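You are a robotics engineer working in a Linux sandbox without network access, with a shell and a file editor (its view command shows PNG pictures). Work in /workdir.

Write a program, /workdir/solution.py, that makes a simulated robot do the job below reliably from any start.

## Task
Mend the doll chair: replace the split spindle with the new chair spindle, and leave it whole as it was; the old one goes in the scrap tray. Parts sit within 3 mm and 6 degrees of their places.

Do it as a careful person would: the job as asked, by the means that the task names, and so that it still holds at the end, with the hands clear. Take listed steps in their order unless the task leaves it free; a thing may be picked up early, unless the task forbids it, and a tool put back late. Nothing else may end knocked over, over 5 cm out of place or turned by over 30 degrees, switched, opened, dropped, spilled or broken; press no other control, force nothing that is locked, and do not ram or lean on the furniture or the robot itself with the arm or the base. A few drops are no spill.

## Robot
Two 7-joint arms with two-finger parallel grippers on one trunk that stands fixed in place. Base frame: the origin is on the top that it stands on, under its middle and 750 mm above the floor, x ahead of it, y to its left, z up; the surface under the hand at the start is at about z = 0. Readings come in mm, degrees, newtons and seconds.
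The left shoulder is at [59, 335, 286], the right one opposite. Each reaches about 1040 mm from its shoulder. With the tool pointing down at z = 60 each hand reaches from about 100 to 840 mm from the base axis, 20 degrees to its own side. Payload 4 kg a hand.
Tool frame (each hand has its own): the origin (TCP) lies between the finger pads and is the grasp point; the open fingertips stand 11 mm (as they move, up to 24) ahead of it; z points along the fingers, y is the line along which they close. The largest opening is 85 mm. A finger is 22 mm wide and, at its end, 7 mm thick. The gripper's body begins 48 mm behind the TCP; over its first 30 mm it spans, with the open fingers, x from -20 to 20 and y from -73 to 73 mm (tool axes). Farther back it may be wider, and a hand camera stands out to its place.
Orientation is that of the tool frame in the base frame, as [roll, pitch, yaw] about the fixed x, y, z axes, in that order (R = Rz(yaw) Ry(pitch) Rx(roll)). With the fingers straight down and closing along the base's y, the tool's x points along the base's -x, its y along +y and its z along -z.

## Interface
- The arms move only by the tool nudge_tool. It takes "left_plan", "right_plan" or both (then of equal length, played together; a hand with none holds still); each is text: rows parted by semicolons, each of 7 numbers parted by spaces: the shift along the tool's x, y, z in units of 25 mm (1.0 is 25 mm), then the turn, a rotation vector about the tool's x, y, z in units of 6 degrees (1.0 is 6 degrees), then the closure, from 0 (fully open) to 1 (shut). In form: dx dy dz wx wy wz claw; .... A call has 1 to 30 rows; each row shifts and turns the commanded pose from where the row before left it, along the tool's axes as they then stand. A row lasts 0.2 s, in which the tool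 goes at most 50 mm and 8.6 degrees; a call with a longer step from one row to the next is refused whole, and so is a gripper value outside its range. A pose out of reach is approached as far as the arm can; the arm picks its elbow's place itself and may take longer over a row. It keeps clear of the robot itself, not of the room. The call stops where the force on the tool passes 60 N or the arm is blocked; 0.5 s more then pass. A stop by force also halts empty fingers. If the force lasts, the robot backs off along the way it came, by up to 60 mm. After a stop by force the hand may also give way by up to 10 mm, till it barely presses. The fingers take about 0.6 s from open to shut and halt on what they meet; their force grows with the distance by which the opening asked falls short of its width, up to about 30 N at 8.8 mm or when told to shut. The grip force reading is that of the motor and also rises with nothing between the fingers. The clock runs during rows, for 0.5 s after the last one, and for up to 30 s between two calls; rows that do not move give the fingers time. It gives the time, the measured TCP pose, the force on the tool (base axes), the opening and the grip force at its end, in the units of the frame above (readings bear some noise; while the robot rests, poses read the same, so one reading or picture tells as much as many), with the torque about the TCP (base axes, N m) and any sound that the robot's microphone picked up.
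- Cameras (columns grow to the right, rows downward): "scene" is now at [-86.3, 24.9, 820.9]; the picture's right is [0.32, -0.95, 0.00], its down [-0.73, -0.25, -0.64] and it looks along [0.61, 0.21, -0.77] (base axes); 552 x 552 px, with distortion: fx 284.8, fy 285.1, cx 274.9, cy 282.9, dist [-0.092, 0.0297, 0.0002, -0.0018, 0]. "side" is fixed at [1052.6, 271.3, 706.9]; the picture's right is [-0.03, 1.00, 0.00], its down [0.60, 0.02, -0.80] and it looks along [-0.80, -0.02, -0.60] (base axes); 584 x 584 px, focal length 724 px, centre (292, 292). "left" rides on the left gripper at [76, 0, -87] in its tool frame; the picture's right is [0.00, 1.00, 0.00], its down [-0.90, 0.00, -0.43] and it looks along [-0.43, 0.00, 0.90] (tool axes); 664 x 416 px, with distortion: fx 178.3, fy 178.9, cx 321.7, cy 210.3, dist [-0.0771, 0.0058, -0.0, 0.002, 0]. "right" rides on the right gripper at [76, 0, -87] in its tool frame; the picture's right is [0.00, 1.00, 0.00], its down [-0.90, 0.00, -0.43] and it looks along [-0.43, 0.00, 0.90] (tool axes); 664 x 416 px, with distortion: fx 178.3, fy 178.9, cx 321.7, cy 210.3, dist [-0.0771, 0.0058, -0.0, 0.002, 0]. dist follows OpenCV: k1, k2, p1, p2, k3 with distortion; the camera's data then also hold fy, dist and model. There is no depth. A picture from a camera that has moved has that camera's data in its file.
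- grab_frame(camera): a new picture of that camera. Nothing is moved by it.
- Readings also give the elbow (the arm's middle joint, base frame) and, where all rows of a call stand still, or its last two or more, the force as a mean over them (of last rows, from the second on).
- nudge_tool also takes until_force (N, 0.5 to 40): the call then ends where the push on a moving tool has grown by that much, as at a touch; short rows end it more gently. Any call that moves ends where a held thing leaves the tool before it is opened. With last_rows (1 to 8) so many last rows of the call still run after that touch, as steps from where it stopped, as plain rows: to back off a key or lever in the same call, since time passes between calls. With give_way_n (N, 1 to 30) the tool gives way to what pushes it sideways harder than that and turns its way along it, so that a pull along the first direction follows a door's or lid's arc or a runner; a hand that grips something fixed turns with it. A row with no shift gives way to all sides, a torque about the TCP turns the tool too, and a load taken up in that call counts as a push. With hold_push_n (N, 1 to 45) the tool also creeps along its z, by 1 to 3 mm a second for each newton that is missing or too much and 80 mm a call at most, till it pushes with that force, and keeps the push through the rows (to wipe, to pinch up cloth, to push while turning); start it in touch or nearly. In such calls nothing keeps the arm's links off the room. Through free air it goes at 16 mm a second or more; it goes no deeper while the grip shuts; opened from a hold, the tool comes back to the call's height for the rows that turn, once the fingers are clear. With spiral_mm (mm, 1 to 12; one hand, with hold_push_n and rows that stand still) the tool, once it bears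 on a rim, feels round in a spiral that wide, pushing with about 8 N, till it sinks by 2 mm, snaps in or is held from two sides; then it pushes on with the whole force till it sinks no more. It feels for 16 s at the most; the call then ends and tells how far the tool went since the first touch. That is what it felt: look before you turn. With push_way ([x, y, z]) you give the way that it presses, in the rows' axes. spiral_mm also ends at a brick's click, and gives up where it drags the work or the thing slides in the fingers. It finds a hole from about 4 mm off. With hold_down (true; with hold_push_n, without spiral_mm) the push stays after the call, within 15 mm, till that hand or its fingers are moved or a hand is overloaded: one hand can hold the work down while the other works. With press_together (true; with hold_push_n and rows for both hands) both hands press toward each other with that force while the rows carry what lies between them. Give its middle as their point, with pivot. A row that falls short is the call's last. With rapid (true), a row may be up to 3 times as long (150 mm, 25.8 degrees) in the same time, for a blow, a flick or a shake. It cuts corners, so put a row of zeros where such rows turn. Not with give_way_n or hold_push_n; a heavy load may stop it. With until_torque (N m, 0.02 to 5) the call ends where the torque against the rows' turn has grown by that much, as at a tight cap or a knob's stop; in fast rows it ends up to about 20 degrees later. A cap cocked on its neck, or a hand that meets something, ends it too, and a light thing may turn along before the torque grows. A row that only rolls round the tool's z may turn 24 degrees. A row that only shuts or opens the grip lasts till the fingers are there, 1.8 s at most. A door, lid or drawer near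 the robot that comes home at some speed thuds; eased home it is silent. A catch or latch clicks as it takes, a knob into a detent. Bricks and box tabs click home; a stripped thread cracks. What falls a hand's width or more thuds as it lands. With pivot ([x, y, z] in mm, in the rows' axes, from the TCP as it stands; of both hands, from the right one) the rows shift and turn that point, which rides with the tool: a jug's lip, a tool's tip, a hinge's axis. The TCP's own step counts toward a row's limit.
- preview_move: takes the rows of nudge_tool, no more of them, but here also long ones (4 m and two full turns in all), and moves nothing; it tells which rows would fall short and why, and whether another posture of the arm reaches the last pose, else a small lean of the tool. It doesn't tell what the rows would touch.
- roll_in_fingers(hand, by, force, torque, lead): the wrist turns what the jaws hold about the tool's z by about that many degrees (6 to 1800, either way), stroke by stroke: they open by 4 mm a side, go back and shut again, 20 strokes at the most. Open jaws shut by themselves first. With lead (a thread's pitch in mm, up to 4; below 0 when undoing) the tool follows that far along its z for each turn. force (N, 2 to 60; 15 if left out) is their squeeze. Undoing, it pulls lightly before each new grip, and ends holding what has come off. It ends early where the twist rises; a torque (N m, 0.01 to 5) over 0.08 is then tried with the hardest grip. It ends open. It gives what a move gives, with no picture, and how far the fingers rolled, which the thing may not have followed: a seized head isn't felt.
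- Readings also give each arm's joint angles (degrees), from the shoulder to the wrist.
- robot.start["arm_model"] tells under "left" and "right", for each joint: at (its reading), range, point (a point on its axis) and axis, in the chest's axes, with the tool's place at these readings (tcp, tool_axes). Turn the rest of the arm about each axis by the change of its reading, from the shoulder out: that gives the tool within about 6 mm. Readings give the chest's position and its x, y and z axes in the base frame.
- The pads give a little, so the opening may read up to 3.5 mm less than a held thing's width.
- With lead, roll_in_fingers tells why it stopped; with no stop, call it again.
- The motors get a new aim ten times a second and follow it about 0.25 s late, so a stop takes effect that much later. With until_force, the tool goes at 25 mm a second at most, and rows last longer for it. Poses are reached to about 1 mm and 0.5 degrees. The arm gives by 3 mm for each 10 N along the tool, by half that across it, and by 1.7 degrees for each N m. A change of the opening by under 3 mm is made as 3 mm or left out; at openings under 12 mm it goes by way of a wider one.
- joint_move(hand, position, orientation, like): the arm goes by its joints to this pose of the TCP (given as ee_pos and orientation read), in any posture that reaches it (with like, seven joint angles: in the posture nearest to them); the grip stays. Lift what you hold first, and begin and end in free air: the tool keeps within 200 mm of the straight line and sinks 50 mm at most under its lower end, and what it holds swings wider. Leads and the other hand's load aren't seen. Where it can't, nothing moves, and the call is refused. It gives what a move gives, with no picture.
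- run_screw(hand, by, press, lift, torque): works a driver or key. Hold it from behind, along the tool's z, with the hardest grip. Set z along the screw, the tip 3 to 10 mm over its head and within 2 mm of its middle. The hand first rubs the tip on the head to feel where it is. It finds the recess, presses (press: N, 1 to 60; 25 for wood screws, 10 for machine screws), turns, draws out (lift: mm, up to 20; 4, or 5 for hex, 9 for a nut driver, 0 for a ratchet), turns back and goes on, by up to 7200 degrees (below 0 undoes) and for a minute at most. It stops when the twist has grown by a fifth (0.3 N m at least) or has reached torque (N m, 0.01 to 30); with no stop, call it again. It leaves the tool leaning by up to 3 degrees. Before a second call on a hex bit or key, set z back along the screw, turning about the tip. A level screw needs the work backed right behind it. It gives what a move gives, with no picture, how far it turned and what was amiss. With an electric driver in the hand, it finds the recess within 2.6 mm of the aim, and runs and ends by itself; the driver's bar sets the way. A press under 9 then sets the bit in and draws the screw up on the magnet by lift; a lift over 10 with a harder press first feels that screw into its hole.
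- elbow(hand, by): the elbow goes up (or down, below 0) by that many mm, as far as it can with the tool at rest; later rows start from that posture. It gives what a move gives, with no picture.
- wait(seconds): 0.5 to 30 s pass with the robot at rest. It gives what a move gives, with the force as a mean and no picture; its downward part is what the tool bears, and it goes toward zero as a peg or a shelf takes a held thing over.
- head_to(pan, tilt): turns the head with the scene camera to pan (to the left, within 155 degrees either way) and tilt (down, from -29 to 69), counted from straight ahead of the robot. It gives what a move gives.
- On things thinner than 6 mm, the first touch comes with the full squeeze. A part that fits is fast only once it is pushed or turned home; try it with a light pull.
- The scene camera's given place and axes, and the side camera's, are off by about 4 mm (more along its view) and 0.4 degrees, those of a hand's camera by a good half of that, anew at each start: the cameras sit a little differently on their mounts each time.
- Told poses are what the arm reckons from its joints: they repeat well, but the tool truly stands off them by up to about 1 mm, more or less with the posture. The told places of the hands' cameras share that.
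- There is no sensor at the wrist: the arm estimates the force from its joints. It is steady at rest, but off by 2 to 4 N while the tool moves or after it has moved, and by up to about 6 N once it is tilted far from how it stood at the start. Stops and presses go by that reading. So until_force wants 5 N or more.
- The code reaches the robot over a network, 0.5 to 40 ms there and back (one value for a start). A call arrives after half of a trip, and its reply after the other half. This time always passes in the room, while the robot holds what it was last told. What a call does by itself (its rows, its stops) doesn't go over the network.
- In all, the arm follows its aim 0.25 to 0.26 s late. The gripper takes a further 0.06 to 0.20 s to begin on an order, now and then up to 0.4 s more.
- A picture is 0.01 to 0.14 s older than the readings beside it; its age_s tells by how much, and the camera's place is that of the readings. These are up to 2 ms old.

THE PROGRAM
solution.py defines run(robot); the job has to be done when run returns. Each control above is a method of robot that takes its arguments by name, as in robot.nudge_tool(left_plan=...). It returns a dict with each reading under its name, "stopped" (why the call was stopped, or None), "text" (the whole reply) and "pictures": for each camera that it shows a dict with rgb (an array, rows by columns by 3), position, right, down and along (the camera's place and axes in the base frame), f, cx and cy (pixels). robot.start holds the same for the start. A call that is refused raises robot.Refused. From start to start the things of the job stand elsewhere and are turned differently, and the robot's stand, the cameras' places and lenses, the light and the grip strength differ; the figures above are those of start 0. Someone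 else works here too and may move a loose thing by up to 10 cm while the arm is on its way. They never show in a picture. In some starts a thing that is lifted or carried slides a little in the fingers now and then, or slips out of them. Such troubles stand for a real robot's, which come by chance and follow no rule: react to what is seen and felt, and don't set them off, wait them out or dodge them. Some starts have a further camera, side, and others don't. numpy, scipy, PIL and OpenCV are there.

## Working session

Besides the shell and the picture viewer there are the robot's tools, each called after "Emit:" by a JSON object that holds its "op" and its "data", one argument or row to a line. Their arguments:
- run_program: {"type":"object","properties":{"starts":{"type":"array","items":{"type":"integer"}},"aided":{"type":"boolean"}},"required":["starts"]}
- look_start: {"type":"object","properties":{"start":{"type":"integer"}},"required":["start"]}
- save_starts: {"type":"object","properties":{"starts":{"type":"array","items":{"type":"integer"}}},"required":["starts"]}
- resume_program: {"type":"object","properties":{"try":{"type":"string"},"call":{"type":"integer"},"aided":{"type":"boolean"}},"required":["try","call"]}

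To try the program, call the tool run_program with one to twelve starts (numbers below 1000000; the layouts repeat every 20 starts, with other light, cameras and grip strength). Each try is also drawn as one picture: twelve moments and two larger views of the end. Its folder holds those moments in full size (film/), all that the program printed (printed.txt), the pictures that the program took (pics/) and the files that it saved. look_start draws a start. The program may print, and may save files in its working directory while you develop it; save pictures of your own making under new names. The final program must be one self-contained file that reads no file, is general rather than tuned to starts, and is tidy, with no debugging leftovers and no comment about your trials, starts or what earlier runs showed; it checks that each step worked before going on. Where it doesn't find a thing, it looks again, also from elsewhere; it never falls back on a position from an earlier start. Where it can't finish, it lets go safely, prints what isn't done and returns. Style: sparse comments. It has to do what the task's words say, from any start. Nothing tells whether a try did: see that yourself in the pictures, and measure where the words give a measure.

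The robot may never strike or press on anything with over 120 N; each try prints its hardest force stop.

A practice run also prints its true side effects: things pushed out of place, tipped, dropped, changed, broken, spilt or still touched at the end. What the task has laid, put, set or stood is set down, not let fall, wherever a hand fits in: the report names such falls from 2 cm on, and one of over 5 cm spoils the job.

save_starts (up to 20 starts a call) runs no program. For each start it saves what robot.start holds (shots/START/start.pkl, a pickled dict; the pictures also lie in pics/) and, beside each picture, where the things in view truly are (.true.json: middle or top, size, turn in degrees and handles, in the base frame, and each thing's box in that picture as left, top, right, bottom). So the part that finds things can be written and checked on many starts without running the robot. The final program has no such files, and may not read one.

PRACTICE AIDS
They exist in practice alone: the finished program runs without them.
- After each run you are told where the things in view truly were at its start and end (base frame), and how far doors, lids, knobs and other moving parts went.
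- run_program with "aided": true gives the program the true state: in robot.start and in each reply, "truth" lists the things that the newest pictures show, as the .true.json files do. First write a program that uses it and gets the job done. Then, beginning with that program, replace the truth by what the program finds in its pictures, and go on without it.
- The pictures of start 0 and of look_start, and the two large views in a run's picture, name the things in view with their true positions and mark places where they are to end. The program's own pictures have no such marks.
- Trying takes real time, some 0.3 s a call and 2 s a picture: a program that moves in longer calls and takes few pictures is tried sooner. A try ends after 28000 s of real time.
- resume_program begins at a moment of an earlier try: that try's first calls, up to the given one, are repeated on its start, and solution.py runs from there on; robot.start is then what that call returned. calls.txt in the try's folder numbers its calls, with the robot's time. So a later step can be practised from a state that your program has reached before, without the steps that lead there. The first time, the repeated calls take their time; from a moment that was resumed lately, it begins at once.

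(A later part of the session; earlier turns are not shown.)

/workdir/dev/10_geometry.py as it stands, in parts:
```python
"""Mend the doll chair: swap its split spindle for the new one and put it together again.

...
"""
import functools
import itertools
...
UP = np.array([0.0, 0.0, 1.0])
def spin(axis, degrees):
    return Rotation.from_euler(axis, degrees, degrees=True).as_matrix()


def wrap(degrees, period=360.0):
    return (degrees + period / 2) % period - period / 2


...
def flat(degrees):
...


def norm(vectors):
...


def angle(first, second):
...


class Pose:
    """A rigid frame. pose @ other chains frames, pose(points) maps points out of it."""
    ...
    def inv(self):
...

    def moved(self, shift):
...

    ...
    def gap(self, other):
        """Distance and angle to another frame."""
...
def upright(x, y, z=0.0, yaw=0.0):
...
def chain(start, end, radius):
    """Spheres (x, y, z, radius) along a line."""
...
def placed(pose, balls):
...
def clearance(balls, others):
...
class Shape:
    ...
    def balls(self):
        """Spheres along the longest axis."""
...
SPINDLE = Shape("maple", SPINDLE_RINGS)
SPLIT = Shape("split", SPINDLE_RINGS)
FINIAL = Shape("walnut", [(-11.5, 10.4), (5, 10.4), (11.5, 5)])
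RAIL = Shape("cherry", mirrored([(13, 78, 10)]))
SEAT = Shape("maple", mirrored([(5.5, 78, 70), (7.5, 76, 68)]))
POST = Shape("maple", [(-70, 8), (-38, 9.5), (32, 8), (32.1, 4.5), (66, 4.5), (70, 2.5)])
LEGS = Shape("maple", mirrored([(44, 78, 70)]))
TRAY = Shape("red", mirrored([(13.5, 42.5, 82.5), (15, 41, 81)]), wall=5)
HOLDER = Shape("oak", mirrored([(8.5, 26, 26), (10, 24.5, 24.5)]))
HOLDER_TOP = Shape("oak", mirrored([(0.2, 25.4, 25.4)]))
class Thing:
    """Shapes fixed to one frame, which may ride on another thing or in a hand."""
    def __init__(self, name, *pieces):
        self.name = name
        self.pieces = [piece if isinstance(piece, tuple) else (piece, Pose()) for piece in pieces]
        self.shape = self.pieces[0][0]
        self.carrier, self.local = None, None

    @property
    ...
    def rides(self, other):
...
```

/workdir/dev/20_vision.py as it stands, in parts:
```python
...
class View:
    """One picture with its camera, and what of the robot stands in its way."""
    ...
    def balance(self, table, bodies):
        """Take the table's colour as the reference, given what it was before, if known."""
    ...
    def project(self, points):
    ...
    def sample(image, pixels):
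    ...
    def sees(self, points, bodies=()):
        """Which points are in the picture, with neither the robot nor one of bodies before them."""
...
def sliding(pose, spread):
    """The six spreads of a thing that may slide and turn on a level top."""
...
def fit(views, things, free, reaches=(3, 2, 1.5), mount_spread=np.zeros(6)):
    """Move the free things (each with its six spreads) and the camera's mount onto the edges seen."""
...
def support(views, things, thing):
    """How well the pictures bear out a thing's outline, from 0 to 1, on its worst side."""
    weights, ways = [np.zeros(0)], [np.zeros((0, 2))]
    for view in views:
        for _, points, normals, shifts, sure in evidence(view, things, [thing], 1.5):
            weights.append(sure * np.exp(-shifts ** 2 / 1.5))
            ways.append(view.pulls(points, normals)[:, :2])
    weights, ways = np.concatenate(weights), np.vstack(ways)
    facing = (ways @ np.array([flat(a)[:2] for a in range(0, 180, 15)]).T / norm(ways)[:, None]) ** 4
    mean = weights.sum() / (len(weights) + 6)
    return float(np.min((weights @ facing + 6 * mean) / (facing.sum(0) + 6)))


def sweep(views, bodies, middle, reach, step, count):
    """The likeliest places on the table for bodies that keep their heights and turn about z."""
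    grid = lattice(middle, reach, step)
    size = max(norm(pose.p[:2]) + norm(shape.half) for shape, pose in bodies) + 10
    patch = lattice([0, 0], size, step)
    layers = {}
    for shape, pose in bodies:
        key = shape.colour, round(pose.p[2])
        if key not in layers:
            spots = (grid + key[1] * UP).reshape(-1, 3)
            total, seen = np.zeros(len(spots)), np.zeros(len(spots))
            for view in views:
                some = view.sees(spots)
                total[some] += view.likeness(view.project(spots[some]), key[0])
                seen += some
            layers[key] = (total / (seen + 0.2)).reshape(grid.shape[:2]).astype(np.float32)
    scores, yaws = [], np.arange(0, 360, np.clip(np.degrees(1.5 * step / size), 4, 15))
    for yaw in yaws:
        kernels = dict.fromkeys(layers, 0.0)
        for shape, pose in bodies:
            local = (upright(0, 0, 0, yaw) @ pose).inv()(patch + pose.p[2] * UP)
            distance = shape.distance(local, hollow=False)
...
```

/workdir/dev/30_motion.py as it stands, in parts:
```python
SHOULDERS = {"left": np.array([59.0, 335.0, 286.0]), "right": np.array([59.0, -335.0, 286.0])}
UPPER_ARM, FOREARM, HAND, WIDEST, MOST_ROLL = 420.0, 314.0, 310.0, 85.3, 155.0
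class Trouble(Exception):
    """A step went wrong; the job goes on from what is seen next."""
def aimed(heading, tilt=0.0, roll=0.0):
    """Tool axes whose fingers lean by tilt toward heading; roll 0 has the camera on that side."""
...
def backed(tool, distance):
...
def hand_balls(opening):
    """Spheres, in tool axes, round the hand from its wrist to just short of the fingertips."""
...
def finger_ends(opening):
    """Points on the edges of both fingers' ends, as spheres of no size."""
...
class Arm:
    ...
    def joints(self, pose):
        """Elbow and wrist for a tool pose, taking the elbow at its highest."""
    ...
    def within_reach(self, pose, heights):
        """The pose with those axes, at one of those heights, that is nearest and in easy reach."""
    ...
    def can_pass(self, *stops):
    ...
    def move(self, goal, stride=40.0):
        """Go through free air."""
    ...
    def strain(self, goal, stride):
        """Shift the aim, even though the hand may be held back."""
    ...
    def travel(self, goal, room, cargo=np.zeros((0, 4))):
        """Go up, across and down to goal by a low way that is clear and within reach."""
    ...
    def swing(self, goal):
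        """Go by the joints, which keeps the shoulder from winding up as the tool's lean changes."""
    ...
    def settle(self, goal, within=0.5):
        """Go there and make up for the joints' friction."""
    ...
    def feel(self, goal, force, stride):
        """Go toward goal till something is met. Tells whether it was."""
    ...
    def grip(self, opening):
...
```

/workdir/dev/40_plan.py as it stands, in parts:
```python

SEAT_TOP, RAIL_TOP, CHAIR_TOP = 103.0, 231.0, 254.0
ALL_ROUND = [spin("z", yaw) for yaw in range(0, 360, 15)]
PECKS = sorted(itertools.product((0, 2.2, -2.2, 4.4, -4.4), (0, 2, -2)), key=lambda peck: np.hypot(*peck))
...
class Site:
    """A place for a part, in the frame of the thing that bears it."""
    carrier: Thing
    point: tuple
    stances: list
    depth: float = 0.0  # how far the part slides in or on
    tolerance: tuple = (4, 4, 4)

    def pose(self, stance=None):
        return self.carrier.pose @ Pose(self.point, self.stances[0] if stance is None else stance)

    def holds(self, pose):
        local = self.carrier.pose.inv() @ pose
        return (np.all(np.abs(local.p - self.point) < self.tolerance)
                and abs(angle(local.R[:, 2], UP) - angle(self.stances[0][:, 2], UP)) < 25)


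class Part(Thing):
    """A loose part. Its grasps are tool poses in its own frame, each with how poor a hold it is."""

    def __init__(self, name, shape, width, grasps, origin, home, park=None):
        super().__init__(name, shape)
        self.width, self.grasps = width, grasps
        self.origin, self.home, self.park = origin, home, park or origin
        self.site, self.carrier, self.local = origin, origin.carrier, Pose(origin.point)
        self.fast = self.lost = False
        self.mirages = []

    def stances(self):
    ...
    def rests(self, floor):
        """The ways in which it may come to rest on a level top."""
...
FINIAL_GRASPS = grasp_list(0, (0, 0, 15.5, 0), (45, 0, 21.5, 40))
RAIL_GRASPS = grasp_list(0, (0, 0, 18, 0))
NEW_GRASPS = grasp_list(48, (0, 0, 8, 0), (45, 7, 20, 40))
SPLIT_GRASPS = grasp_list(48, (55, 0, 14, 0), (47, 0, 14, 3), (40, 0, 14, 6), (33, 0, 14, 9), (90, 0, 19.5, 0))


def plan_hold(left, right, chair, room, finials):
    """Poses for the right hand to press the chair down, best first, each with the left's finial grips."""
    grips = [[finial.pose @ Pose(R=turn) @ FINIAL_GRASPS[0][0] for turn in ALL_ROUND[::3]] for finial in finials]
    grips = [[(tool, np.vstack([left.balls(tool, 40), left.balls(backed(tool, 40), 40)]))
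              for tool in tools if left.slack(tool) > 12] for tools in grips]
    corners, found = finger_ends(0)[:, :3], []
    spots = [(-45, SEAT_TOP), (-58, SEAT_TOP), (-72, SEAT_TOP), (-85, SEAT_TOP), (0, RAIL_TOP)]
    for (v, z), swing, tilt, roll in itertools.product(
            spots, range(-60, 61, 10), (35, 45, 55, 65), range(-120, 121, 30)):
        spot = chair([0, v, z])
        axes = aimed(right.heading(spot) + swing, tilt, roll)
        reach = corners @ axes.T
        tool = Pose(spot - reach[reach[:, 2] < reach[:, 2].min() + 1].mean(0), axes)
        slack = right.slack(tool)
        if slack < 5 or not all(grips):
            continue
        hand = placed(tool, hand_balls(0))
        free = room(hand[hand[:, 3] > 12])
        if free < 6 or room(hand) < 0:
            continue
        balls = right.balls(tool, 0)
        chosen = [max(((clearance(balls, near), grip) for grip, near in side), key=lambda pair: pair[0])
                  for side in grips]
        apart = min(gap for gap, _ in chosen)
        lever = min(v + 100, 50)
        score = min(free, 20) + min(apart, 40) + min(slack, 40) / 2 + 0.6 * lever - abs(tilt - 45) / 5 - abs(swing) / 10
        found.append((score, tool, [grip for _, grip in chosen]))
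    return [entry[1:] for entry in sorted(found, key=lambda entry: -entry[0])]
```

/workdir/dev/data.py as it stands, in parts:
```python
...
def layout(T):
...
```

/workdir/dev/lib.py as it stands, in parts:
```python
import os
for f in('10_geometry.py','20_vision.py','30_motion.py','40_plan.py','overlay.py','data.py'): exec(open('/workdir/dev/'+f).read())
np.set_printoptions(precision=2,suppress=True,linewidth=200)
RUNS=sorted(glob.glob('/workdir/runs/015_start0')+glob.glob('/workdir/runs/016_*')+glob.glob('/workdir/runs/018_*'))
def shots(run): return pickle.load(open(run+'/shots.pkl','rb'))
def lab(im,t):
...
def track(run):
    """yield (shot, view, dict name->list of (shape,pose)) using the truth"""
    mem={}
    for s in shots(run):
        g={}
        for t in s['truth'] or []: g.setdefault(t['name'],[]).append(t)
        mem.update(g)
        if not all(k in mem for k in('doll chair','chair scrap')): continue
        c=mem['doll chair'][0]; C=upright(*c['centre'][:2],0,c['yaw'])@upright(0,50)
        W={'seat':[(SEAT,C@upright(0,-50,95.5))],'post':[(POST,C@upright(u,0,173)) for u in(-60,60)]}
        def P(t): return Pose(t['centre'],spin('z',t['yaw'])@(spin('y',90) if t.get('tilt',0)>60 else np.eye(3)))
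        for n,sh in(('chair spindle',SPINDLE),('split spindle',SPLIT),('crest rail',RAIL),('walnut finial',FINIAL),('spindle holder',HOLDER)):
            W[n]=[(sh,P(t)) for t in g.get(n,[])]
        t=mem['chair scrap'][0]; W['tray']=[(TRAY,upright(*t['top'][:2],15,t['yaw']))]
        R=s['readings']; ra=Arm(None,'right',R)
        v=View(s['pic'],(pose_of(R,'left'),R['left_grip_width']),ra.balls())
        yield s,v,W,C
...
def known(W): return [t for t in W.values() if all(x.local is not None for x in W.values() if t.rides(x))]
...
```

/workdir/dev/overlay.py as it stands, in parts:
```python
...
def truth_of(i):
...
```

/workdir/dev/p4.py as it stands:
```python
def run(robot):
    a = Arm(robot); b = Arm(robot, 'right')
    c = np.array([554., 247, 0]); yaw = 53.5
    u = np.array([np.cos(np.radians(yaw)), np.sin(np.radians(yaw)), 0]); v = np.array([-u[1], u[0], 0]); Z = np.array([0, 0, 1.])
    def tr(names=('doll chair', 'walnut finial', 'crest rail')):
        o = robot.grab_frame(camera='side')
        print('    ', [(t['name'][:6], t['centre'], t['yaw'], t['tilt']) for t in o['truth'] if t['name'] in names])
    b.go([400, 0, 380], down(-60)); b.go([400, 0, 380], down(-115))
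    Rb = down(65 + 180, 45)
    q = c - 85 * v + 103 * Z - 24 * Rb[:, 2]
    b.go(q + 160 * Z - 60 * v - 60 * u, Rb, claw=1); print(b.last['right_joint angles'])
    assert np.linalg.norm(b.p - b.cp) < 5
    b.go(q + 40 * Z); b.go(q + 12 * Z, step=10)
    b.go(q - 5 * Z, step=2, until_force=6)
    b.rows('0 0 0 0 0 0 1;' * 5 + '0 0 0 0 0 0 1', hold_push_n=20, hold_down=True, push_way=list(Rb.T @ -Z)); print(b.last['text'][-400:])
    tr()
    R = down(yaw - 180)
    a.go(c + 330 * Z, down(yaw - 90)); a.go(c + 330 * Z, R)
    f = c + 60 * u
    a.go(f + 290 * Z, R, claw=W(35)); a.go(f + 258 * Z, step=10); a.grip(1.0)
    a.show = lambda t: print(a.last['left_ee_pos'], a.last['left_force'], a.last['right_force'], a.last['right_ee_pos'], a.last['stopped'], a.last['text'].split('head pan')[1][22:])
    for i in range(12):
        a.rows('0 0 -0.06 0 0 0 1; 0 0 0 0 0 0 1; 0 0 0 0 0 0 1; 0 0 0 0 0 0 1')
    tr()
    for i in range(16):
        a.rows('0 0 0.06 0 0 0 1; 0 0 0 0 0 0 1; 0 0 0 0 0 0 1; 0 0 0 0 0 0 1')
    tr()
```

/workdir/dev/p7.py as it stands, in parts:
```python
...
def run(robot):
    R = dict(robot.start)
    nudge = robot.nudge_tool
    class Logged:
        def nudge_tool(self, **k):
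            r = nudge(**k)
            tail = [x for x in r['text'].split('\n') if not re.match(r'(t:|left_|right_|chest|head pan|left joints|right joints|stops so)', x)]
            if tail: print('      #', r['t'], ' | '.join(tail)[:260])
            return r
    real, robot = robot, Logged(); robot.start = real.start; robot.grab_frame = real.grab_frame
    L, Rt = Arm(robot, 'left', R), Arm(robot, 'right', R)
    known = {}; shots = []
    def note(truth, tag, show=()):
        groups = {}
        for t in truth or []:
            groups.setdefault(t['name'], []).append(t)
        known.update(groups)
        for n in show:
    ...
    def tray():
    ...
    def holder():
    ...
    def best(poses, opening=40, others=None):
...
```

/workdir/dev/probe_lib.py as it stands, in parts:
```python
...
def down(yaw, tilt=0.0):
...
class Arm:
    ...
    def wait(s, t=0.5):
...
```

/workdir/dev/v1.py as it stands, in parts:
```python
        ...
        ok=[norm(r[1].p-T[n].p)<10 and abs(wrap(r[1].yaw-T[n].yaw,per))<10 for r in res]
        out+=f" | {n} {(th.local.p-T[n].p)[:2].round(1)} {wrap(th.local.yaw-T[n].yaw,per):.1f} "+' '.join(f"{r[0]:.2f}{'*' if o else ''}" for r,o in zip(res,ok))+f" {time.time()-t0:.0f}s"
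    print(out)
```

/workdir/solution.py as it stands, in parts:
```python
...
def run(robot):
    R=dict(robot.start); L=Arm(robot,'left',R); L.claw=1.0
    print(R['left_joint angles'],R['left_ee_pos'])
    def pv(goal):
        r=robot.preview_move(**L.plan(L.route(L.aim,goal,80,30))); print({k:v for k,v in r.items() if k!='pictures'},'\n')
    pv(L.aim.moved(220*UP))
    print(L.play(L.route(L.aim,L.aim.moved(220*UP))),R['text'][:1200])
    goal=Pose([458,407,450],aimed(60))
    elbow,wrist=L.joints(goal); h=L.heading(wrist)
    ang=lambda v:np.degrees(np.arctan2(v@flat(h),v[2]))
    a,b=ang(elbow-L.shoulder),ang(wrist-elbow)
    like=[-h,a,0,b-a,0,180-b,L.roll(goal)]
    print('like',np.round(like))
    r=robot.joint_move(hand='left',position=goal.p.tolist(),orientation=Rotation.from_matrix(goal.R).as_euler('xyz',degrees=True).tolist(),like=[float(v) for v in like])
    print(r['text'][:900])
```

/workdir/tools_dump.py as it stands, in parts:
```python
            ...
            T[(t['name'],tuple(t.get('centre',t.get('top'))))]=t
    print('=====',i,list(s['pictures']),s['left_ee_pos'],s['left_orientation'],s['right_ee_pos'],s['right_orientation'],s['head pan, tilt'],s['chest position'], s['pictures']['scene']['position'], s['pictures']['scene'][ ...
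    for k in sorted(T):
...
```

```bash
cd /workdir/dev && python3 - <<'EOF'
s=open('40_plan.py').read()
s=s.replace('''    tolerance: tuple = (4, 4, 4)
''','''    tolerance: tuple = (4, 4, 6)
    hover: float = 14.0
''')
s=s.replace('''    def __init__(self, name, shape, width, grasps, origin, home, park=None):
        super().__init__(name, shape)
        self.width, self.grasps = width, grasps
        self.origin, self.home, self.park = origin, home, park or origin
        self.site, self.carrier, self.local = origin, origin.carrier, Pose(origin.point)
        self.fast = self.lost = False
        self.mirages = []
''','''    def __init__(self, name, shape, width, opening, grasps, origin, home, park):
        super().__init__(name, shape)
        self.width, self.opening, self.grasps = width, opening, grasps
        self.sites = self.origin, self.home, self.park = origin, home, park
        self.site, self.carrier, self.local = origin, origin.carrier, Pose(origin.point)
        self.fast, self.mirages = False, []
        self.rise = max(site.depth for site in self.sites) + 14
''')
s=s.replace('''def plan_hold(left, right, chair, room, finials):
    """Poses for the right hand to press the chair down, best first, each with the left's finial grips."""
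    grips = [[finial.pose @ Pose(R=turn) @ FINIAL_GRASPS[0][0] for turn in ALL_ROUND[::3]] for finial in finials]
    grips = [[(tool, np.vstack([left.balls(tool, 40), left.balls(backed(tool, 40), 40)]))
              for tool in tools if left.slack(tool) > 12] for tools in grips]
''','''def plan_hold(left, right, chair, room, finials):
    """Poses for the right hand to press the chair down, best first, with stances to take the finials in."""
    grips = [[(stance, np.vstack([left.balls(tool, 40), left.balls(backed(tool, BACK), 40)]))
              for stance in finial.stances()[::3] if left.slack(tool := stance @ FINIAL_GRASPS[0][0]) > 12]
             for finial in finials]
''').replace("SEAT_TOP, RAIL_TOP, CHAIR_TOP = 103.0, 231.0, 254.0","SEAT_TOP, RAIL_TOP, CHAIR_TOP, TRAY_FLOOR = 103.0, 231.0, 254.0, 5.0\nBACK = 46.0  # how far short of a grasp the hand stops to look")
open('40_plan.py','w').write(s)
s=open('10_geometry.py').read()
s=s.replace('''        self.carrier, self.local = None, None
''','''        self.carrier, self.local, self.lost = None, Pose(), False
''').replace("import functools","import contextlib\nimport functools")
open('10_geometry.py','w').write(s)
s=open('20_vision.py').read()
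s=s.replace("def sweep(views, bodies, middle, reach, step, count):","def sweep(views, bodies, others, middle, reach, step, count):").replace("some = view.sees(spots)\n","some = view.sees(spots, others)\n")
open('20_vision.py','w').write(s)
EOF
cat > 50_scene.py <<'EOF'


SURE = 0.25  # the support at which a thing counts as seen
RIGHT_REST = Pose([400, -190, 430], aimed(20))
WORK_AREA = SHOULDERS["left"] * [1, 1, 0] + 400 * flat(22)


class Scene:
    """The robot, the things of the job as last measured, and the ways of measuring them."""

    def __init__(self, robot):
        self.robot, self.readings = robot, dict(robot.start)
        self.left, self.right = (Arm(robot, side, self.readings) for side in ("left", "right"))
        self.mount, self.table = Pose(), None
        self.chair = chair = Thing("chair", (SEAT, upright(0, -50, 95.5)),
                                   *[(POST, upright(u, 0, 173)) for u in (-60, 60)],
                                   *[(SPINDLE, upright(u, 0, 154)) for u in (-30, 30)])
        self.tray = Thing("scrap tray", (TRAY, upright(0, 0, 15)))
        self.holder = Thing("spindle holder", (HOLDER, upright(0, 0, 10)), (HOLDER_TOP, upright(0, 0, 19.2)))
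        self.chair.lost = self.tray.lost = self.holder.lost = True

        self.finials = []
        for side in (-1, 1):
            peg = Site(chair, (side * 60, 0, 242.5), ALL_ROUND, depth=12)
            park = Site(chair, (side * 45, -71, SEAT_TOP + 11.5), ALL_ROUND, tolerance=(8, 8, 6))
            self.finials.append(Part("finial", FINIAL, 20, 38, FINIAL_GRASPS, peg, peg, park))
            self.finials[-1].fast = True
        top = Site(chair, (0, 0, 218), ALL_ROUND[:1], depth=38, hover=12)
        park = Site(chair, (0, -102, SEAT_TOP + 13), ALL_ROUND[:1], tolerance=(12, 8, 6), hover=30)
        self.rail = Part("crest rail", RAIL, 20, 36, RAIL_GRASPS, top, top, park)
        self.socket = Site(chair, (0, 0, 154), [spin("z", yaw) for yaw in range(30, 360, 60)], depth=12)
        laid = [spin("z", yaw + skew) @ spin("y", 84) @ spin("z", roll)
                for yaw in (90, -90) for skew in (0, 12, -12) for roll in (0, 180)]
        scrap = Site(self.tray, (0, 0, 20), laid, tolerance=(36, 30, 15), hover=100)
        stand = Site(self.holder, (0, 0, 71), ALL_ROUND, depth=12)
        self.split = Part("split spindle", SPLIT, 12, 20, SPLIT_GRASPS, self.socket, scrap, scrap)
        self.new = Part("new spindle", SPINDLE, 12, 22, NEW_GRASPS, stand, self.socket, stand)
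        self.parts = [*self.finials, self.rail, self.split, self.new]

    @property
    def things(self):
        """All whose place is known."""
        every = [self.chair, self.tray, self.holder, *self.parts]
        return [thing for thing in every if not any(other.lost and thing.rides(other) for other in every)]

    @property
    def held(self):
        return next((part for part in self.parts if part.carrier is self.left), None)

    def bodies(self, but=None):
        return [body for thing in self.things if thing is not self.held and not thing.rides(but)
                for body in thing.bodies()]

    def room(self, but=None, arm=None):
        """A function that tells how far spheres keep from the table, the things and the given arm."""
        bodies = self.bodies(but) + [(LEGS, self.chair.pose @ upright(0, -50, 44))] * (not self.chair.lost)
        bodies = [(shape, pose.inv()) for shape, pose in bodies]
        others = arm.balls() if arm else None

        def free(balls):
            points = balls[:, :3]
            nearest = np.min([points[:, 2]] + [shape.distance(into(points)) for shape, into in bodies], 0)
            return min(np.min(nearest - balls[:, 3]), clearance(balls, others) if arm else np.inf)
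        return free

    def go(self, goal):
        """Take the left hand, with what it holds, to a pose."""
        left, room = self.left, self.room(arm=self.right)
        cargo = placed(self.held.local, self.held.shape.balls()) if self.held else np.zeros((0, 4))
        if angle(left.aim.R[:, 2], goal.R[:, 2]) > 20:
            left.travel(left.within_reach(left.aim, (400, 430)), room, cargo)
            left.swing(left.within_reach(goal, (400, 430)))
        left.travel(goal, room, cargo)

    def look(self):
        self.readings.update(self.robot.wait(seconds=0.5))
        self.check_grip()
        picture = self.robot.grab_frame(camera="left")["pictures"]["left"]
        view = View(picture, (self.left.pose, self.left.opening), self.right.balls(), self.mount)
        view.balance(self.table, self.bodies())
        self.table = view.table
        return view

    def check_grip(self):
        part = self.held
        if part and self.left.opening < part.width / 2:
            part.put(part.pose)
            part.lost = True
            raise Trouble(f"the {part.name} slipped out of the fingers")

    def spread(self, thing):
        """How far a thing may have strayed since it was last measured."""
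        if thing is self.held:
            return np.array([2.0, 1.0, 2.0, 1.0, 2.5, 0.5])
        if thing in self.parts and thing.site and thing.site.depth:
            return np.array([0.7, 0.7, 0.3, 0.5, 0.5, 0.2])
        return sliding(thing.pose, 4.0)

    def confirm(self, *things):
        """Measure things in a new picture; search for any that isn't where it was."""
        views = [self.look()]
        before = [thing.local for thing in things]
        fit(views, self.things, {thing: self.spread(thing) for thing in things}, (4, 2.5, 1.5))
        for thing, local in zip(things, before):
            if thing is self.held:
                self.measure_held(views, local)
            elif support(views, self.things, thing) < SURE:
                thing.local = local
                self.find(thing, list(views))
                if self.left.pose.gap(views[0].grip[0])[0] > 5:
                    break

    def measure_held(self, views, local):
        """Try whether the held part has slid or swung further than a plain fit follows."""
        part = self.held
        tries = [(support(views, self.things, part) + 0.06, part.local)]
        slides = [Pose([x, 0, z]) for x, z in ((5, 0), (-5, 0), (0, 6))]
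        for slip in slides + [Pose(R=spin("y", pitch)) for pitch in (-8, -4, 4, 8)]:
            part.local = slip @ local
            fit(views, self.things, {part: self.spread(part)}, (3, 1.5))
            tries.append((support(views, self.things, part), part.local))
        part.local = max(tries, key=lambda entry: entry[0])[1]

    def vantages(self, middle, height):
        """Go to one place after another from which the table round middle is seen, and look."""
        left = self.left
        for aside, out in (-22, 0), (22, 0), (0, 130), (0, -130), (-55, 0), (55, 0):
            heading = np.clip(left.heading(middle) + aside, -40, 120)
            radius = norm((middle - left.shoulder)[:2]) - 70 + out
            spot = Pose(left.shoulder + max(radius, 150) * flat(heading), aimed(heading, 10))
            spot = left.within_reach(spot, [height])
            if clearance(left.balls(spot, WIDEST), self.right.balls()) > 15:
                self.go(spot)
                yield self.look()

    def guesses(self, views, thing, middle, reach):
        """Poses worth a closer check, each with what the thing would rest on."""
        if thing not in self.parts:
            thing.put(Pose())
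            bodies = [body for other in self.things if other.rides(thing) for body in other.bodies()]
            step = 3 if thing is self.holder else 4
            return [(pose, None) for pose in sweep(views, bodies, self.bodies(thing), middle, reach, step, 4)]
        found = [(site.pose(), site.carrier) for site in set(thing.sites) if site.depth
                 and not any(other.site is site for other in self.parts if other is not thing)]
        tops = [(None, 0.0, Pose(middle), [reach, reach]),
                (self.chair, SEAT_TOP, self.chair.pose @ upright(0, -50), SEAT.half[:2]),
                (self.tray, TRAY_FLOOR, self.tray.pose, TRAY.half[:2])]
        room = self.room(but=thing)
        for carrier, floor, centre, half in tops:
            for rest in thing.rests(floor):
                for spot in sweep(views, [(thing.shape, rest)], self.bodies(thing), centre.p, max(half), 2.5, 4):
                    pose = spot @ rest
                    if not thing.shape.round and abs(wrap(pose.yaw - self.chair.pose.yaw)) > 90:
                        pose = pose @ upright(0, 0, 0, 180)
                    if (np.all(np.abs(centre.inv()(pose.p)[:2]) < half) and room(np.r_[pose.p, 0][None]) > 3
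                            and all(norm(pose.p - mirage) > 10 for mirage in thing.mirages)):
                        found.append((pose, carrier))
        return found

    def detect(self, views, thing, middle, reach):
        """Put a thing where the pictures bear it out best. Tells whether they do so well enough."""
        before = thing.carrier, thing.local, thing.lost
        guesses = [(thing.pose, thing.carrier)] * (not thing.lost)
        bonus = [0.08] * len(guesses)
        thing.lost, tries = False, []
        for pose, carrier in guesses + self.guesses(views, thing, middle, reach):
            thing.put(pose, carrier)
            fit(views, self.things, {thing: sliding(pose, 8.0)}, (4, 3, 2, 1.5))
            tries.append((support(views, self.things, thing) + sum(bonus), carrier, thing.local))
            bonus = []
        score, thing.carrier, thing.local = max(tries, key=lambda entry: entry[0], default=(0, None, None))
        if score < SURE:
            thing.carrier, thing.local, thing.lost = before
        elif thing in self.parts:
            thing.site = next((site for site in thing.sites if site.holds(thing.pose)), None)
        return score >= SURE

    def find(self, thing, views, middle=None):
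        """Search in the given pictures, then in more from other places, nearby first."""
        reach = 500 if middle is not None else 250 if thing.lost else 140
        middle = thing.pose.p if middle is None else middle
        if views and self.detect(views, thing, middle, reach):
            return
        for count, view in enumerate(self.vantages(middle, 380 if thing in self.parts else 470)):
            views.append(view)
            if count and self.detect(views, thing, middle, min(reach + 80 * (count - 1), 500)):
                return
        raise Trouble(f"the {thing.name} was not found")

    def survey(self):
        """Find the chair, the camera's true seat on the hand, the tray and the new spindle."""
        left, chair = self.left, self.chair
        self.right.claw = 1.0
        self.right.move(RIGHT_REST)
        self.chair.lost = self.tray.lost = self.holder.lost = True
        views = []
        self.find(chair, views, WORK_AREA)
        left.grip(40)
        for turn in (110, 0, -110):
            heading = left.heading(chair.pose.p) + turn
            self.go(left.within_reach(Pose(chair.pose([0, -20, 0]) - 45 * flat(heading), aimed(heading)), [320]))
            views.append(self.look())
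        fit(views, self.things, {chair: sliding(chair.pose, 10)}, (8, 5, 3, 2, 1.5, 1.5), np.repeat([2.0, 0.3], 3))
        if min(support([view], self.things, chair) for view in views[-3:]) < SURE:
            raise Trouble("the pictures of the chair don't agree")
        self.mount = views[0].told.inv() @ views[0].camera
        self.spot_split(views)
        for thing in self.tray, self.holder:
            self.find(thing, views, WORK_AREA)

    def spot_split(self, views):
        """The split spindle is the darkest of the three."""
        places, lightness = (-30, 0, 30), []
        for u in places:
            points = self.chair.pose([[u, 0, z] for z in range(120, 190, 4)])
            others = [body for body in self.bodies() if norm(body[1].p - self.chair.pose([u, 0, 154])) > 10]
            tones = [view.sample(view.tone, view.project(points[view.sees(points, others)])) - view.table
                     for view in views]
            lightness.append(np.vstack(tones).mean() if any(map(len, tones)) else np.inf)
        split = places[np.argmin(lightness)]
        self.chair.pieces[3:] = [(SPINDLE, upright(u, 0, 154)) for u in places if u != split]
        self.socket.point = (split, 0, 154)
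        self.split.local = Pose(self.socket.point)
EOF
cat > 60_job.py <<'EOF'


class Job(Scene):
    def merit(self, tool, part, room, rise):
        """How good a tool pose is for gripping or letting go; below 0 it touches or is out of reach."""
        slack = min(self.left.slack(pose) for pose in (tool, backed(tool, BACK), tool.moved(rise * UP)))
        if slack < -5:
            return 20 * slack
        free = room(placed(tool, hand_balls(part.opening)))
        ends = room(placed(tool, finger_ends(part.opening)))
        faults = min(free, 0) + min(slack, 0) + min(ends - 1, 0)
        return 10 + min(free, 20) + min(slack, 40) / 2 + 20 * faults - self.left.aim.gap(tool)[1] / 40

    def best_stance(self, part, stances, grasp, rise):
        room = self.room(but=part, arm=self.right)
        return max(((self.merit(stance @ grasp, part, room, rise), stance) for stance in stances),
                   key=lambda entry: entry[0])

    def approach(self, aim, *things):
        """Go to the pose that aim() gives, measure things from there and make up for the difference."""
        goal = aim()
        stops = [goal]
        height = CHAIR_TOP + 20 + (self.held.local.p[2] + self.held.shape.half[2] if self.held else 25)
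        if things[0] is self.chair and goal.lean < 20 and norm((goal.p - self.left.aim.p)[:2]) > 140:
            stops.insert(0, Pose([*goal.p[:2], max(height, goal.p[2] + 20)], goal.R))
        for stop in stops:
            self.go(stop)
            self.confirm(*things)
            distance, turn = aim().gap(goal)
            if distance > 15 or turn > 12:
                raise Trouble(f"the {things[-1].name} or what bears it has moved")
        if self.left.aim.gap(goal)[0] > 5:
            self.go(aim())

    def seize(self, part, stance, grasp):
        """Close the fingers on a part."""
        left, site = self.left, part.site
        part.put(stance, part.carrier)
        left.grip(part.opening)
        self.approach(lambda: backed(part.pose @ grasp, BACK), *filter(None, (part.carrier, part)))
        if part.site is not site:
            raise Trouble(f"the {part.name} is not where it was")
        tool = part.pose @ grasp
        left.settle(backed(tool, BACK - 8), 1.0)
        if not left.feel(tool, 9, 4) or left.pose.gap(tool)[0] < 3:
            left.settle(tool)
            left.grip(0)
            if abs(left.opening - part.width) < 3:
                part.carrier, part.local, part.site = left, grasp.inv(), None
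                return
            if left.opening < 3 and not site:
                part.mirages.append(part.pose.p)
                part.lost = True
            left.grip(part.opening)
        left.move(backed(left.pose, BACK), 20)
        raise Trouble(f"the {part.name} could not be gripped")

    def release(self, part, site, pose):
        self.left.grip(part.opening)
        part.put(pose, site.carrier)
        part.site = site
        self.left.move(backed(self.left.aim, BACK), 20)

    def take(self, part, site):
        """Grip a part in a way that also suits the site it goes to, and lift it clear."""
        options = []
        for grasp, flaw in part.grasps:
            here, stance = self.best_stance(part, part.stances(), grasp, part.rise)
            there, _ = self.best_stance(part, map(site.pose, site.stances), grasp, site.depth + site.hover)
            options.append((here + there + 3 * min(here, there, 0) - flaw, min(here, there), stance, grasp))
        _, merit, stance, grasp = max(options, key=lambda entry: entry[0])
        if merit < -40:
            raise Trouble(f"the {part.name} lies where it can't be taken")
        was = part.site
        self.seize(part, stance, grasp)
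        start, lying = self.left.aim, part.pose
        stuck = self.left.feel(start.moved(part.rise * UP), 12, 4)
        self.check_grip()
        if stuck and was:
            self.left.feel(start, 8, 2)
            self.release(part, was, lying)
            raise Trouble(f"the {part.name} is stuck")
        self.confirm(part)

    def put(self, part, site):
        """Set the held part down at a site, feeling round for the hole if it has one."""
        left, hover = self.left, site.depth + site.hover
        stance = self.best_stance(part, map(site.pose, site.stances), part.local.inv(), hover)[1]
        place = site.carrier.pose.inv() @ stance

        def aim():
            return site.carrier.pose @ place @ part.local.inv()

        self.approach(lambda: aim().moved(hover * UP), site.carrier, part)
        goal, above = aim(), site.depth + (30 if site.carrier is self.tray else 6)
        left.move(goal.moved(hover * UP))
        for peck in PECKS if site.depth else PECKS[:1]:
            tool = goal.moved(spin("z", goal.yaw) @ [*peck, 0])
            left.settle(tool.moved(above * UP), 0.4 if site.depth else 1.0)
            left.feel(tool.moved(-3 * UP), 7, 1.5 if above > 20 else 1.0)
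            self.check_grip()
            if left.pose.p[2] - goal.p[2] < site.tolerance[2]:
                break
            left.move(left.pose.moved((goal.p[2] + above - left.pose.p[2]) * UP), 10)
        else:
            raise Trouble(f"the {part.name} does not go into its place")
        if part in self.finials and site is part.home:
            self.snap(part)
        self.release(part, site, site.carrier.pose @ place)
        self.confirm(site.carrier, part)

    def snap(self, finial):
        """Push the held finial home on its peg."""
        left = self.left
        start = left.pose
        for force in (20, 35):
            if "snap" in left.heard:
                break
            left.feel(start.moved(-force * 0.8 * UP), force, 1.0)
        finial.fast = "snap" in left.heard
        left.move(left.pose.moved(0.5 * UP))

    @contextlib.contextmanager
    def hand_on_chair(self, finials):
        """Bring the right hand onto the chair and away again. Gives stances to take the finials in."""
        left, right, chair = self.left, self.right, self.chair
        heading = left.heading(chair.pose.p)
        aside = chair.pose.p - 70 * flat(heading) + 50 * flat(heading + 90)
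        self.go(left.within_reach(Pose(aside, aimed(heading)), [340]))
        for hold, stances in plan_hold(left, right, chair.pose, self.room(), finials)[:12]:
            near = backed(hold.moved(40 * UP), 110)
            way = [Pose([*backed(near, 40).p[:2], max(340, near.p[2])], hold.R), near, hold.moved(25 * UP)]
            if right.can_pass(*way, hold):
                break
        else:
            raise Trouble("the right hand can't reach the chair")
        planned, passed = chair.pose, [RIGHT_REST]
        try:
            for stop in way:
                if stop is way[-1]:
                    self.confirm(chair)
                    if max(chair.pose.gap(planned)) > 4:
                        raise Trouble("the chair has moved")
                right.move(stop)
                passed.append(stop)
            right.settle(hold.moved(4 * UP), 1.0)
            yield [planned.inv() @ stance for stance in stances]
        finally:
            right.strain(passed.pop(), 10)
            for stop in reversed(passed):
                right.move(stop)

    def press(self, force, unloaded):
        """Sink the right hand till it pushes that hard. Its aim goes inward, as the arm gives outward."""
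        right = self.right
        for _ in range(10):
            if (right.force - unloaded)[2] > force:
                return
            right.strain(right.aim.moved(-5 * UP - 1.2 * flat(right.heading(right.aim.p))), 1.5)
        raise Trouble("the right hand does not bear on the chair")

    def loosen(self):
        """Pop the finials while the chair is held down. The last one stays in the hand."""
        left, finials = self.left, [finial for finial in self.finials if finial.fast]
        with self.hand_on_chair(finials) as stances:
            unloaded = self.right.force
            self.press(15, unloaded)
            for finial, stance in zip(finials, stances):
                self.seize(finial, self.chair.pose @ stance, FINIAL_GRASPS[0][0])
                start = left.aim
                for lift in range(2, 20, 2):
                    if lift == 10:
                        self.press(30, unloaded)
                    left.strain(start.moved(lift * UP), 1.0)
                    if "pop" in left.heard:
                        finial.fast = False
                        break
                if finial is finials[-1] and not finial.fast:
                    left.move(start.moved(38 * UP), 10)
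                    break
                left.strain(start.moved((0 if finial.fast else 1.5) * UP), 2.0)
                self.release(finial, finial.home, (self.chair.pose @ stance).moved(1.5 * UP))
                if finial.fast:
                    raise Trouble("a finial does not come off")

    def next_move(self):
        """The part to move next and where to, or None when all are in place."""
        finials = sorted(self.finials, key=lambda finial: finial is not self.held)
        if self.new.site is self.socket:
            moves = [(part, part.home) for part in (self.split, self.rail, *finials)]
        else:
            moves = [(part, part.park) for part in (*finials, self.rail, self.split)] + [(self.new, self.socket)]
        for part, site in moves:
            if part.site is not site or (part in finials and site is part.home and not part.fast):
                return part, part.park if part in finials and part.local.lean > 25 else site
        return None

    def step(self, part, site):
        if part.lost:
            self.left.grip(40)
            self.find(part, [])
        elif part is self.held:
            self.put(part, site)
        elif part.site is site:
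            grasp = FINIAL_GRASPS[0][0]
            stance = self.best_stance(part, part.stances(), grasp, 0)[1]
            self.seize(part, stance, grasp)
            self.snap(part)
            self.release(part, site, stance)
            if not part.fast:
                raise Trouble("a finial does not snap on")
        elif any(finial.fast for finial in self.finials) and site is part.park and part is not self.split:
            self.loosen()
        else:
            self.take(part, site)

    def inspect(self):
        """Look the finished chair over from the front or the back."""
        left, chair = self.left, self.chair.pose
        spots = [Pose(chair([0, 0, 300]) + 45 * flat(chair.yaw + side), aimed(chair.yaw + side + turn))
                 for side in (90, -90) for turn in (0, 45, -45)]
        self.go(max(spots, key=lambda spot: min(left.slack(spot), 20)))
        self.confirm(self.chair, self.rail, *self.finials, self.new)

    def mend(self):
        """Work till all is in place or too much has gone wrong."""
        surveyed, troubles = False, 0
        for _ in range(80):
            try:
                if not surveyed:
                    self.survey()
                    surveyed = True
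                elif move := self.next_move():
                    self.step(*move)
                else:
                    self.inspect()
                    if not self.next_move():
                        return
            except (Trouble, self.robot.Refused) as trouble:
                print("Trouble:", trouble)
                troubles += 1
                if troubles > 12:
                    return
                with contextlib.suppress(Trouble):
                    self.check_grip()

    def withdraw(self):
        """Set down whatever is still held, and lift the hands clear."""
        left, part = self.left, self.held
        with contextlib.suppress(Trouble, self.robot.Refused):
            if part:
                self.put(part, part.park)
        with contextlib.suppress(Trouble, self.robot.Refused):
            if self.held:
                left.feel(left.aim.moved(-left.aim.p[2] * UP), 7, 3)
                left.grip(part.opening)
                part.put(part.pose)
                left.move(backed(left.aim, BACK), 20)
            self.go(left.within_reach(left.aim, [400]))

    def report(self):
        for part in self.parts:
            if part.site is not part.home:
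                print(f"Not done: the {part.name} is not in its place.")
            elif part in self.finials and not part.fast:
                print("Not done: a finial is not snapped on.")


def run(robot):
    job = Job(robot)
    job.mend()
    job.withdraw()
    job.report()
EOF
cat > 90_dev.py <<'EOF'


import pickle, builtins, time, traceback
_print = builtins.print
def log(*a):
    with open('log.txt', 'a') as f: _print(*a, file=f)
def print(*a):
    _print(*a); log('!!', *a)
np.set_printoptions(precision=1, suppress=True, linewidth=200)
TRUE = {'finial': 'walnut finial', 'new spindle': 'chair spindle', 'chair': 'doll chair'}
class Spy:
    def __init__(self, robot):
        self.r, self.start, self.Refused, self.truth, self.pic, self.n = robot, robot.start, robot.Refused, [], None, 0
    def __getattr__(self, name):
        def call(**k):
            self.n += 1
            try: r = getattr(self.r, name)(**k)
            except self.Refused as e:
                log('      # refused', name, e); raise
            if name == 'grab_frame': self.truth, self.pic = r.get('truth') or [], r['pictures']['left']
            else:
                tail = [x for x in r['text'].split('\n') if not re.match(r'(t:|left_|right_|chest|head pan|left joints|right joints|stops so|every row)', x)]
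                if tail: log('      #', self.n, r.get('t'), name[:5], ' | '.join(tail).replace('the force on the tool changed by as much as was asked', 'touch').split('; the commanded')[0][:200])
            return r
        return call
class Dev(Job):
    shots = []
    def state(self):
        every = [self.chair, self.tray, self.holder, *self.parts]
        return [(t.local.p, t.local.R, 'left' if t.carrier is self.left else every.index(t.carrier) if t.carrier else None, t.lost,
                 t.sites.index(t.site) if getattr(t, 'site', None) else None) for t in every]
    def look(self):
        v = super().look()
        self.shots.append(dict(tag=self.tag, pic=self.robot.pic, truth=self.robot.truth, state=self.state(), mount=(self.mount.p, self.mount.R), table=v.table, n=self.robot.n,
                               readings={k: x for k, x in self.readings.items() if k.startswith(('left', 'right'))}))
        self.view = v
        return v
    def error(self, t):
        p = t.pose([0, -50, 122] if t is self.chair else [0, 0, 15] if t is self.tray else [0, 0, 10] if t is self.holder else [0, 0, 0])
        c = [np.array(x['centre']) - p for x in self.robot.truth if x['name'] == TRUE.get(t.name, t.name) and 'centre' in x]
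        return min(c, key=norm) if c else ''
    def confirm(self, *things):
        before = [t.pose if t is not self.held else t.local for t in things]; self.tag = 'confirm ' + ','.join(t.name for t in things)
        k = len(self.shots)
        try: super().confirm(*things)
        finally:
            if len(self.shots) > k:
                self.shots[k]['after'] = self.state(); self.shots[k]['things'] = [[self.chair, self.tray, self.holder, *self.parts].index(t) for t in things]
                log('   ', k, *[f"{t.name[:5]}{'*' * (t is self.held)} s{support([self.view], self.things, t):.2f} d{'%.1f/%.1f' % b.gap(t.pose if t is not self.held else t.local)} e{self.error(t)}" for t, b in zip(things, before)])
    def detect(self, views, thing, *a):
        t0 = time.process_time(); ok = super().detect(views, thing, *a)
        log('  ? detect', thing.name, len(views), ok, ok and round(support(views, self.things, thing), 2), thing.pose.p, round(thing.pose.lean), 'e', self.error(thing), f'{time.process_time() - t0:.0f}s')
        return ok
    def step(self, part, site):
        log('step', self.robot.n, self.readings['t'], part.name, 'held' * (part is self.held), '->', site.point, 'w', self.left.opening, np.round(self.readings['left_joint angles']).astype(int))
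        super().step(part, site)
    def press(self, force, unloaded):
        super().press(force, unloaded); log('  press', self.right.force - unloaded, self.right.pose.p)
def run(robot):
    job = Dev(Spy(robot)); job.tag = 'survey'
    try:
        hook(job); job.mend(); job.withdraw(); job.report()
    except Exception:
        log(traceback.format_exc()); raise
    finally:
        log('end', job.robot.n, job.readings['t'], 'cpu', round(time.process_time()), 'mount', job.mount.p); pickle.dump(job.shots, open('shots.pkl', 'wb'))
def hook(job): pass
EOF
cat > mk.sh <<'EOF'
#!/bin/bash
# mk.sh [extra files]: no args -> final program
cd /workdir/dev; cat 10_geometry.py 20_vision.py 30_motion.py 40_plan.py 50_scene.py 60_job.py "$@" > ../solution.py; python3 -m py_compile ../solution.py && rm -rf ../__pycache__
EOF
chmod +x mk.sh
sed -i "s/for f in('10_geometry.py','20_vision.py','30_motion.py','40_plan.py','overlay.py'/for f in('10_geometry.py','20_vision.py','30_motion.py','40_plan.py','50_scene.py','60_job.py','overlay.py'/" lib.py
cat > f1.py <<'EOF'
# kinematic dry run of the planner on the 20 layouts (no vision)
exec(open('lib.py').read())
import sys,time
class Fake:
    class Refused(Exception): pass
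    def __init__(s,i): s.start=start(i)
for i in range(int(sys.argv[1]),20,2):
    t0=time.time(); T=truth_of(i); C,t,h=layout(T); J=Job(Fake(i)); L=J.left
    J.chair.put(C); J.tray.put(upright(*t.p[:2],0,t.yaw)); J.holder.put(upright(*h.p[:2],0,h.yaw)); J.chair.lost=J.tray.lost=J.holder.lost=False
    R=J.readings; R['right_ee_pos']=RIGHT_REST.p; R['right_orientation']=Rotation.from_matrix(RIGHT_REST.R).as_euler('xyz',degrees=True); R['right_elbow']=J.right.joints(RIGHT_REST)[0]
    H=plan_hold(L,J.right,C,J.room(),J.finials); out=f"{i} holds {len(H)} z{H[0][0].p[2]:.0f} " if H else f'{i} NO HOLD'
    bottle=[x for x in T if x['name']=='oil bottle']
    for f in J.finials: f.fast=False
    while m:=J.next_move():
        part,site=m; options=[]
        for grasp,flaw in part.grasps:
            here,st=J.best_stance(part,part.stances(),grasp,part.rise); there,st2=J.best_stance(part,map(site.pose,site.stances),grasp,site.depth+site.hover)
            options.append((here+there+3*min(here,there,0)-flaw,here,there,st,st2,grasp))
        _,here,there,st,st2,g=max(options,key=lambda e:e[0])
        out+=f"| {part.name[0]} {here:.0f},{there:.0f}"
        if part is J.split:
            out+=f" a{g.lean:.0f}"
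            if bottle: out+=f" b{clearance(placed(st2@g,hand_balls(20)),chain(np.array(bottle[0]['centre'])-25*UP,np.array(bottle[0]['centre'])+30*UP,20)):.0f}"
        part.put(st2,site.carrier); part.site=site; part.fast=part in J.finials and site is part.home; L.aim=st2@g
    print(out,f"{time.time()-t0:.0f}s")
EOF
export OMP_NUM_THREADS=1; (python3 f1.py 0 > o0.txt 2>&1 & python3 f1.py 1 > o1.txt 2>&1; wait); cat o0.txt o1.txt
```

```text
0 holds 720 z128 | f 41,39| f 40,40| c 44,49| s 33,26 a55 b184| n 49,40| c 49,44| f 40,42| f 39,40 2s
2 holds 166 z126 | f 43,38| f 44,40| c 46,49| s 10,18 a47 b265| n 49,40| c 49,46| f 40,44| f 39,44 2s
4 holds 303 z248 | f 33,33| f 39,41| c 40,44| s 33,33 a55 b375| n 49,36| c 44,40| f 35,34| f 40,39 2s
6 holds 438 z128 | f 41,38| f 43,40| c 45,49| s 28,34 a55 b170| n 49,40| c 49,46| f 40,42| f 39,43 2s
8 holds 577 z128 | f 43,39| f 43,40| c 43,47| s 29,40 a90 b84| n 50,40| c 49,46| f 39,44| f 40,43 2s
10 holds 143 z126 | f 41,39| f 40,40| c 43,49| s 33,33 a55 b117| n 49,40| c 49,43| f 40,43| f 39,40 1s
12 holds 355 z125 | f 44,39| f 44,40| c 43,47| s 24,27 a90 b132| n 34,40| c 49,46| f 39,44| f 40,44 2s
14 holds 1429 z128 | f 40,37| f 34,41| c 41,49| s 29,30 a55 b77| n 49,38| c 49,42| f 39,42| f 40,34 3s
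16 holds 1147 z129 | f 40,38| f 35,40| c 42,49| s 25,32 a55 b158| n 49,39| c 49,42| f 39,42| f 40,35 3s
18 holds 762 z128 | f 40,40| f 36,40| c 40,47| s 26,40 a90 b62| n 50,40| c 49,43| f 39,42| f 40,36 2s
1 holds 680 z128 | f 41,39| f 40,40| c 44,49| s 29,34 a55 b161| n 49,40| c 49,44| f 40,42| f 39,40 2s
3 holds 1236 z128 | f 42,38| f 39,40| c 45,49| s 14,40 a90 b72| n 50,40| c 49,45| f 39,44| f 40,39 3s
5 holds 1118 z128 | f 41,37| f 36,41| c 43,49| s 30,33 a55 b157| n 49,40| c 49,43| f 39,42| f 40,36 3s
7 holds 204 z123 | f 38,39| f 32,37| c 38,45| s 33,33 a55| n 49,37| c 47,40| f 39,40| f 37,32 2s
9 holds 1032 z128 | f 43,40| f 41,40| c 43,47| s 28,40 a90 b258| n 50,40| c 49,46| f 39,44| f 40,41 3s
11 holds 1413 z129 | f 40,38| f 34,40| c 41,49| s 26,34 a55 b246| n 49,38| c 49,42| f 39,41| f 40,34 3s
13 holds 552 z128 | f 40,39| f 39,40| c 41,47| s 27,38 a90 b151| n 50,40| c 49,44| f 39,42| f 40,39 2s
15 holds 1302 z129 | f 42,38| f 38,40| c 44,49| s 28,33 a55 b252| n 49,39| c 49,45| f 39,43| f 40,38 3s
17 holds 681 z128 | f 42,39| f 42,40| c 43,47| s 33,33 a55 b470| n 49,40| c 49,46| f 39,44| f 40,42 2s
19 holds 1314 z129 | f 42,40| f 40,40| c 43,47| s 29,25 a55 b222| n 49,40| c 49,46| f 39,44| f 40,40 3s
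```

```bash
cd /workdir/dev && sed -i 's/(90, 0, 19.5, 0))/(90, 0, 19.5, 30))/' 40_plan.py && ./mk.sh 90_dev.py
```

```text
(no output)
```

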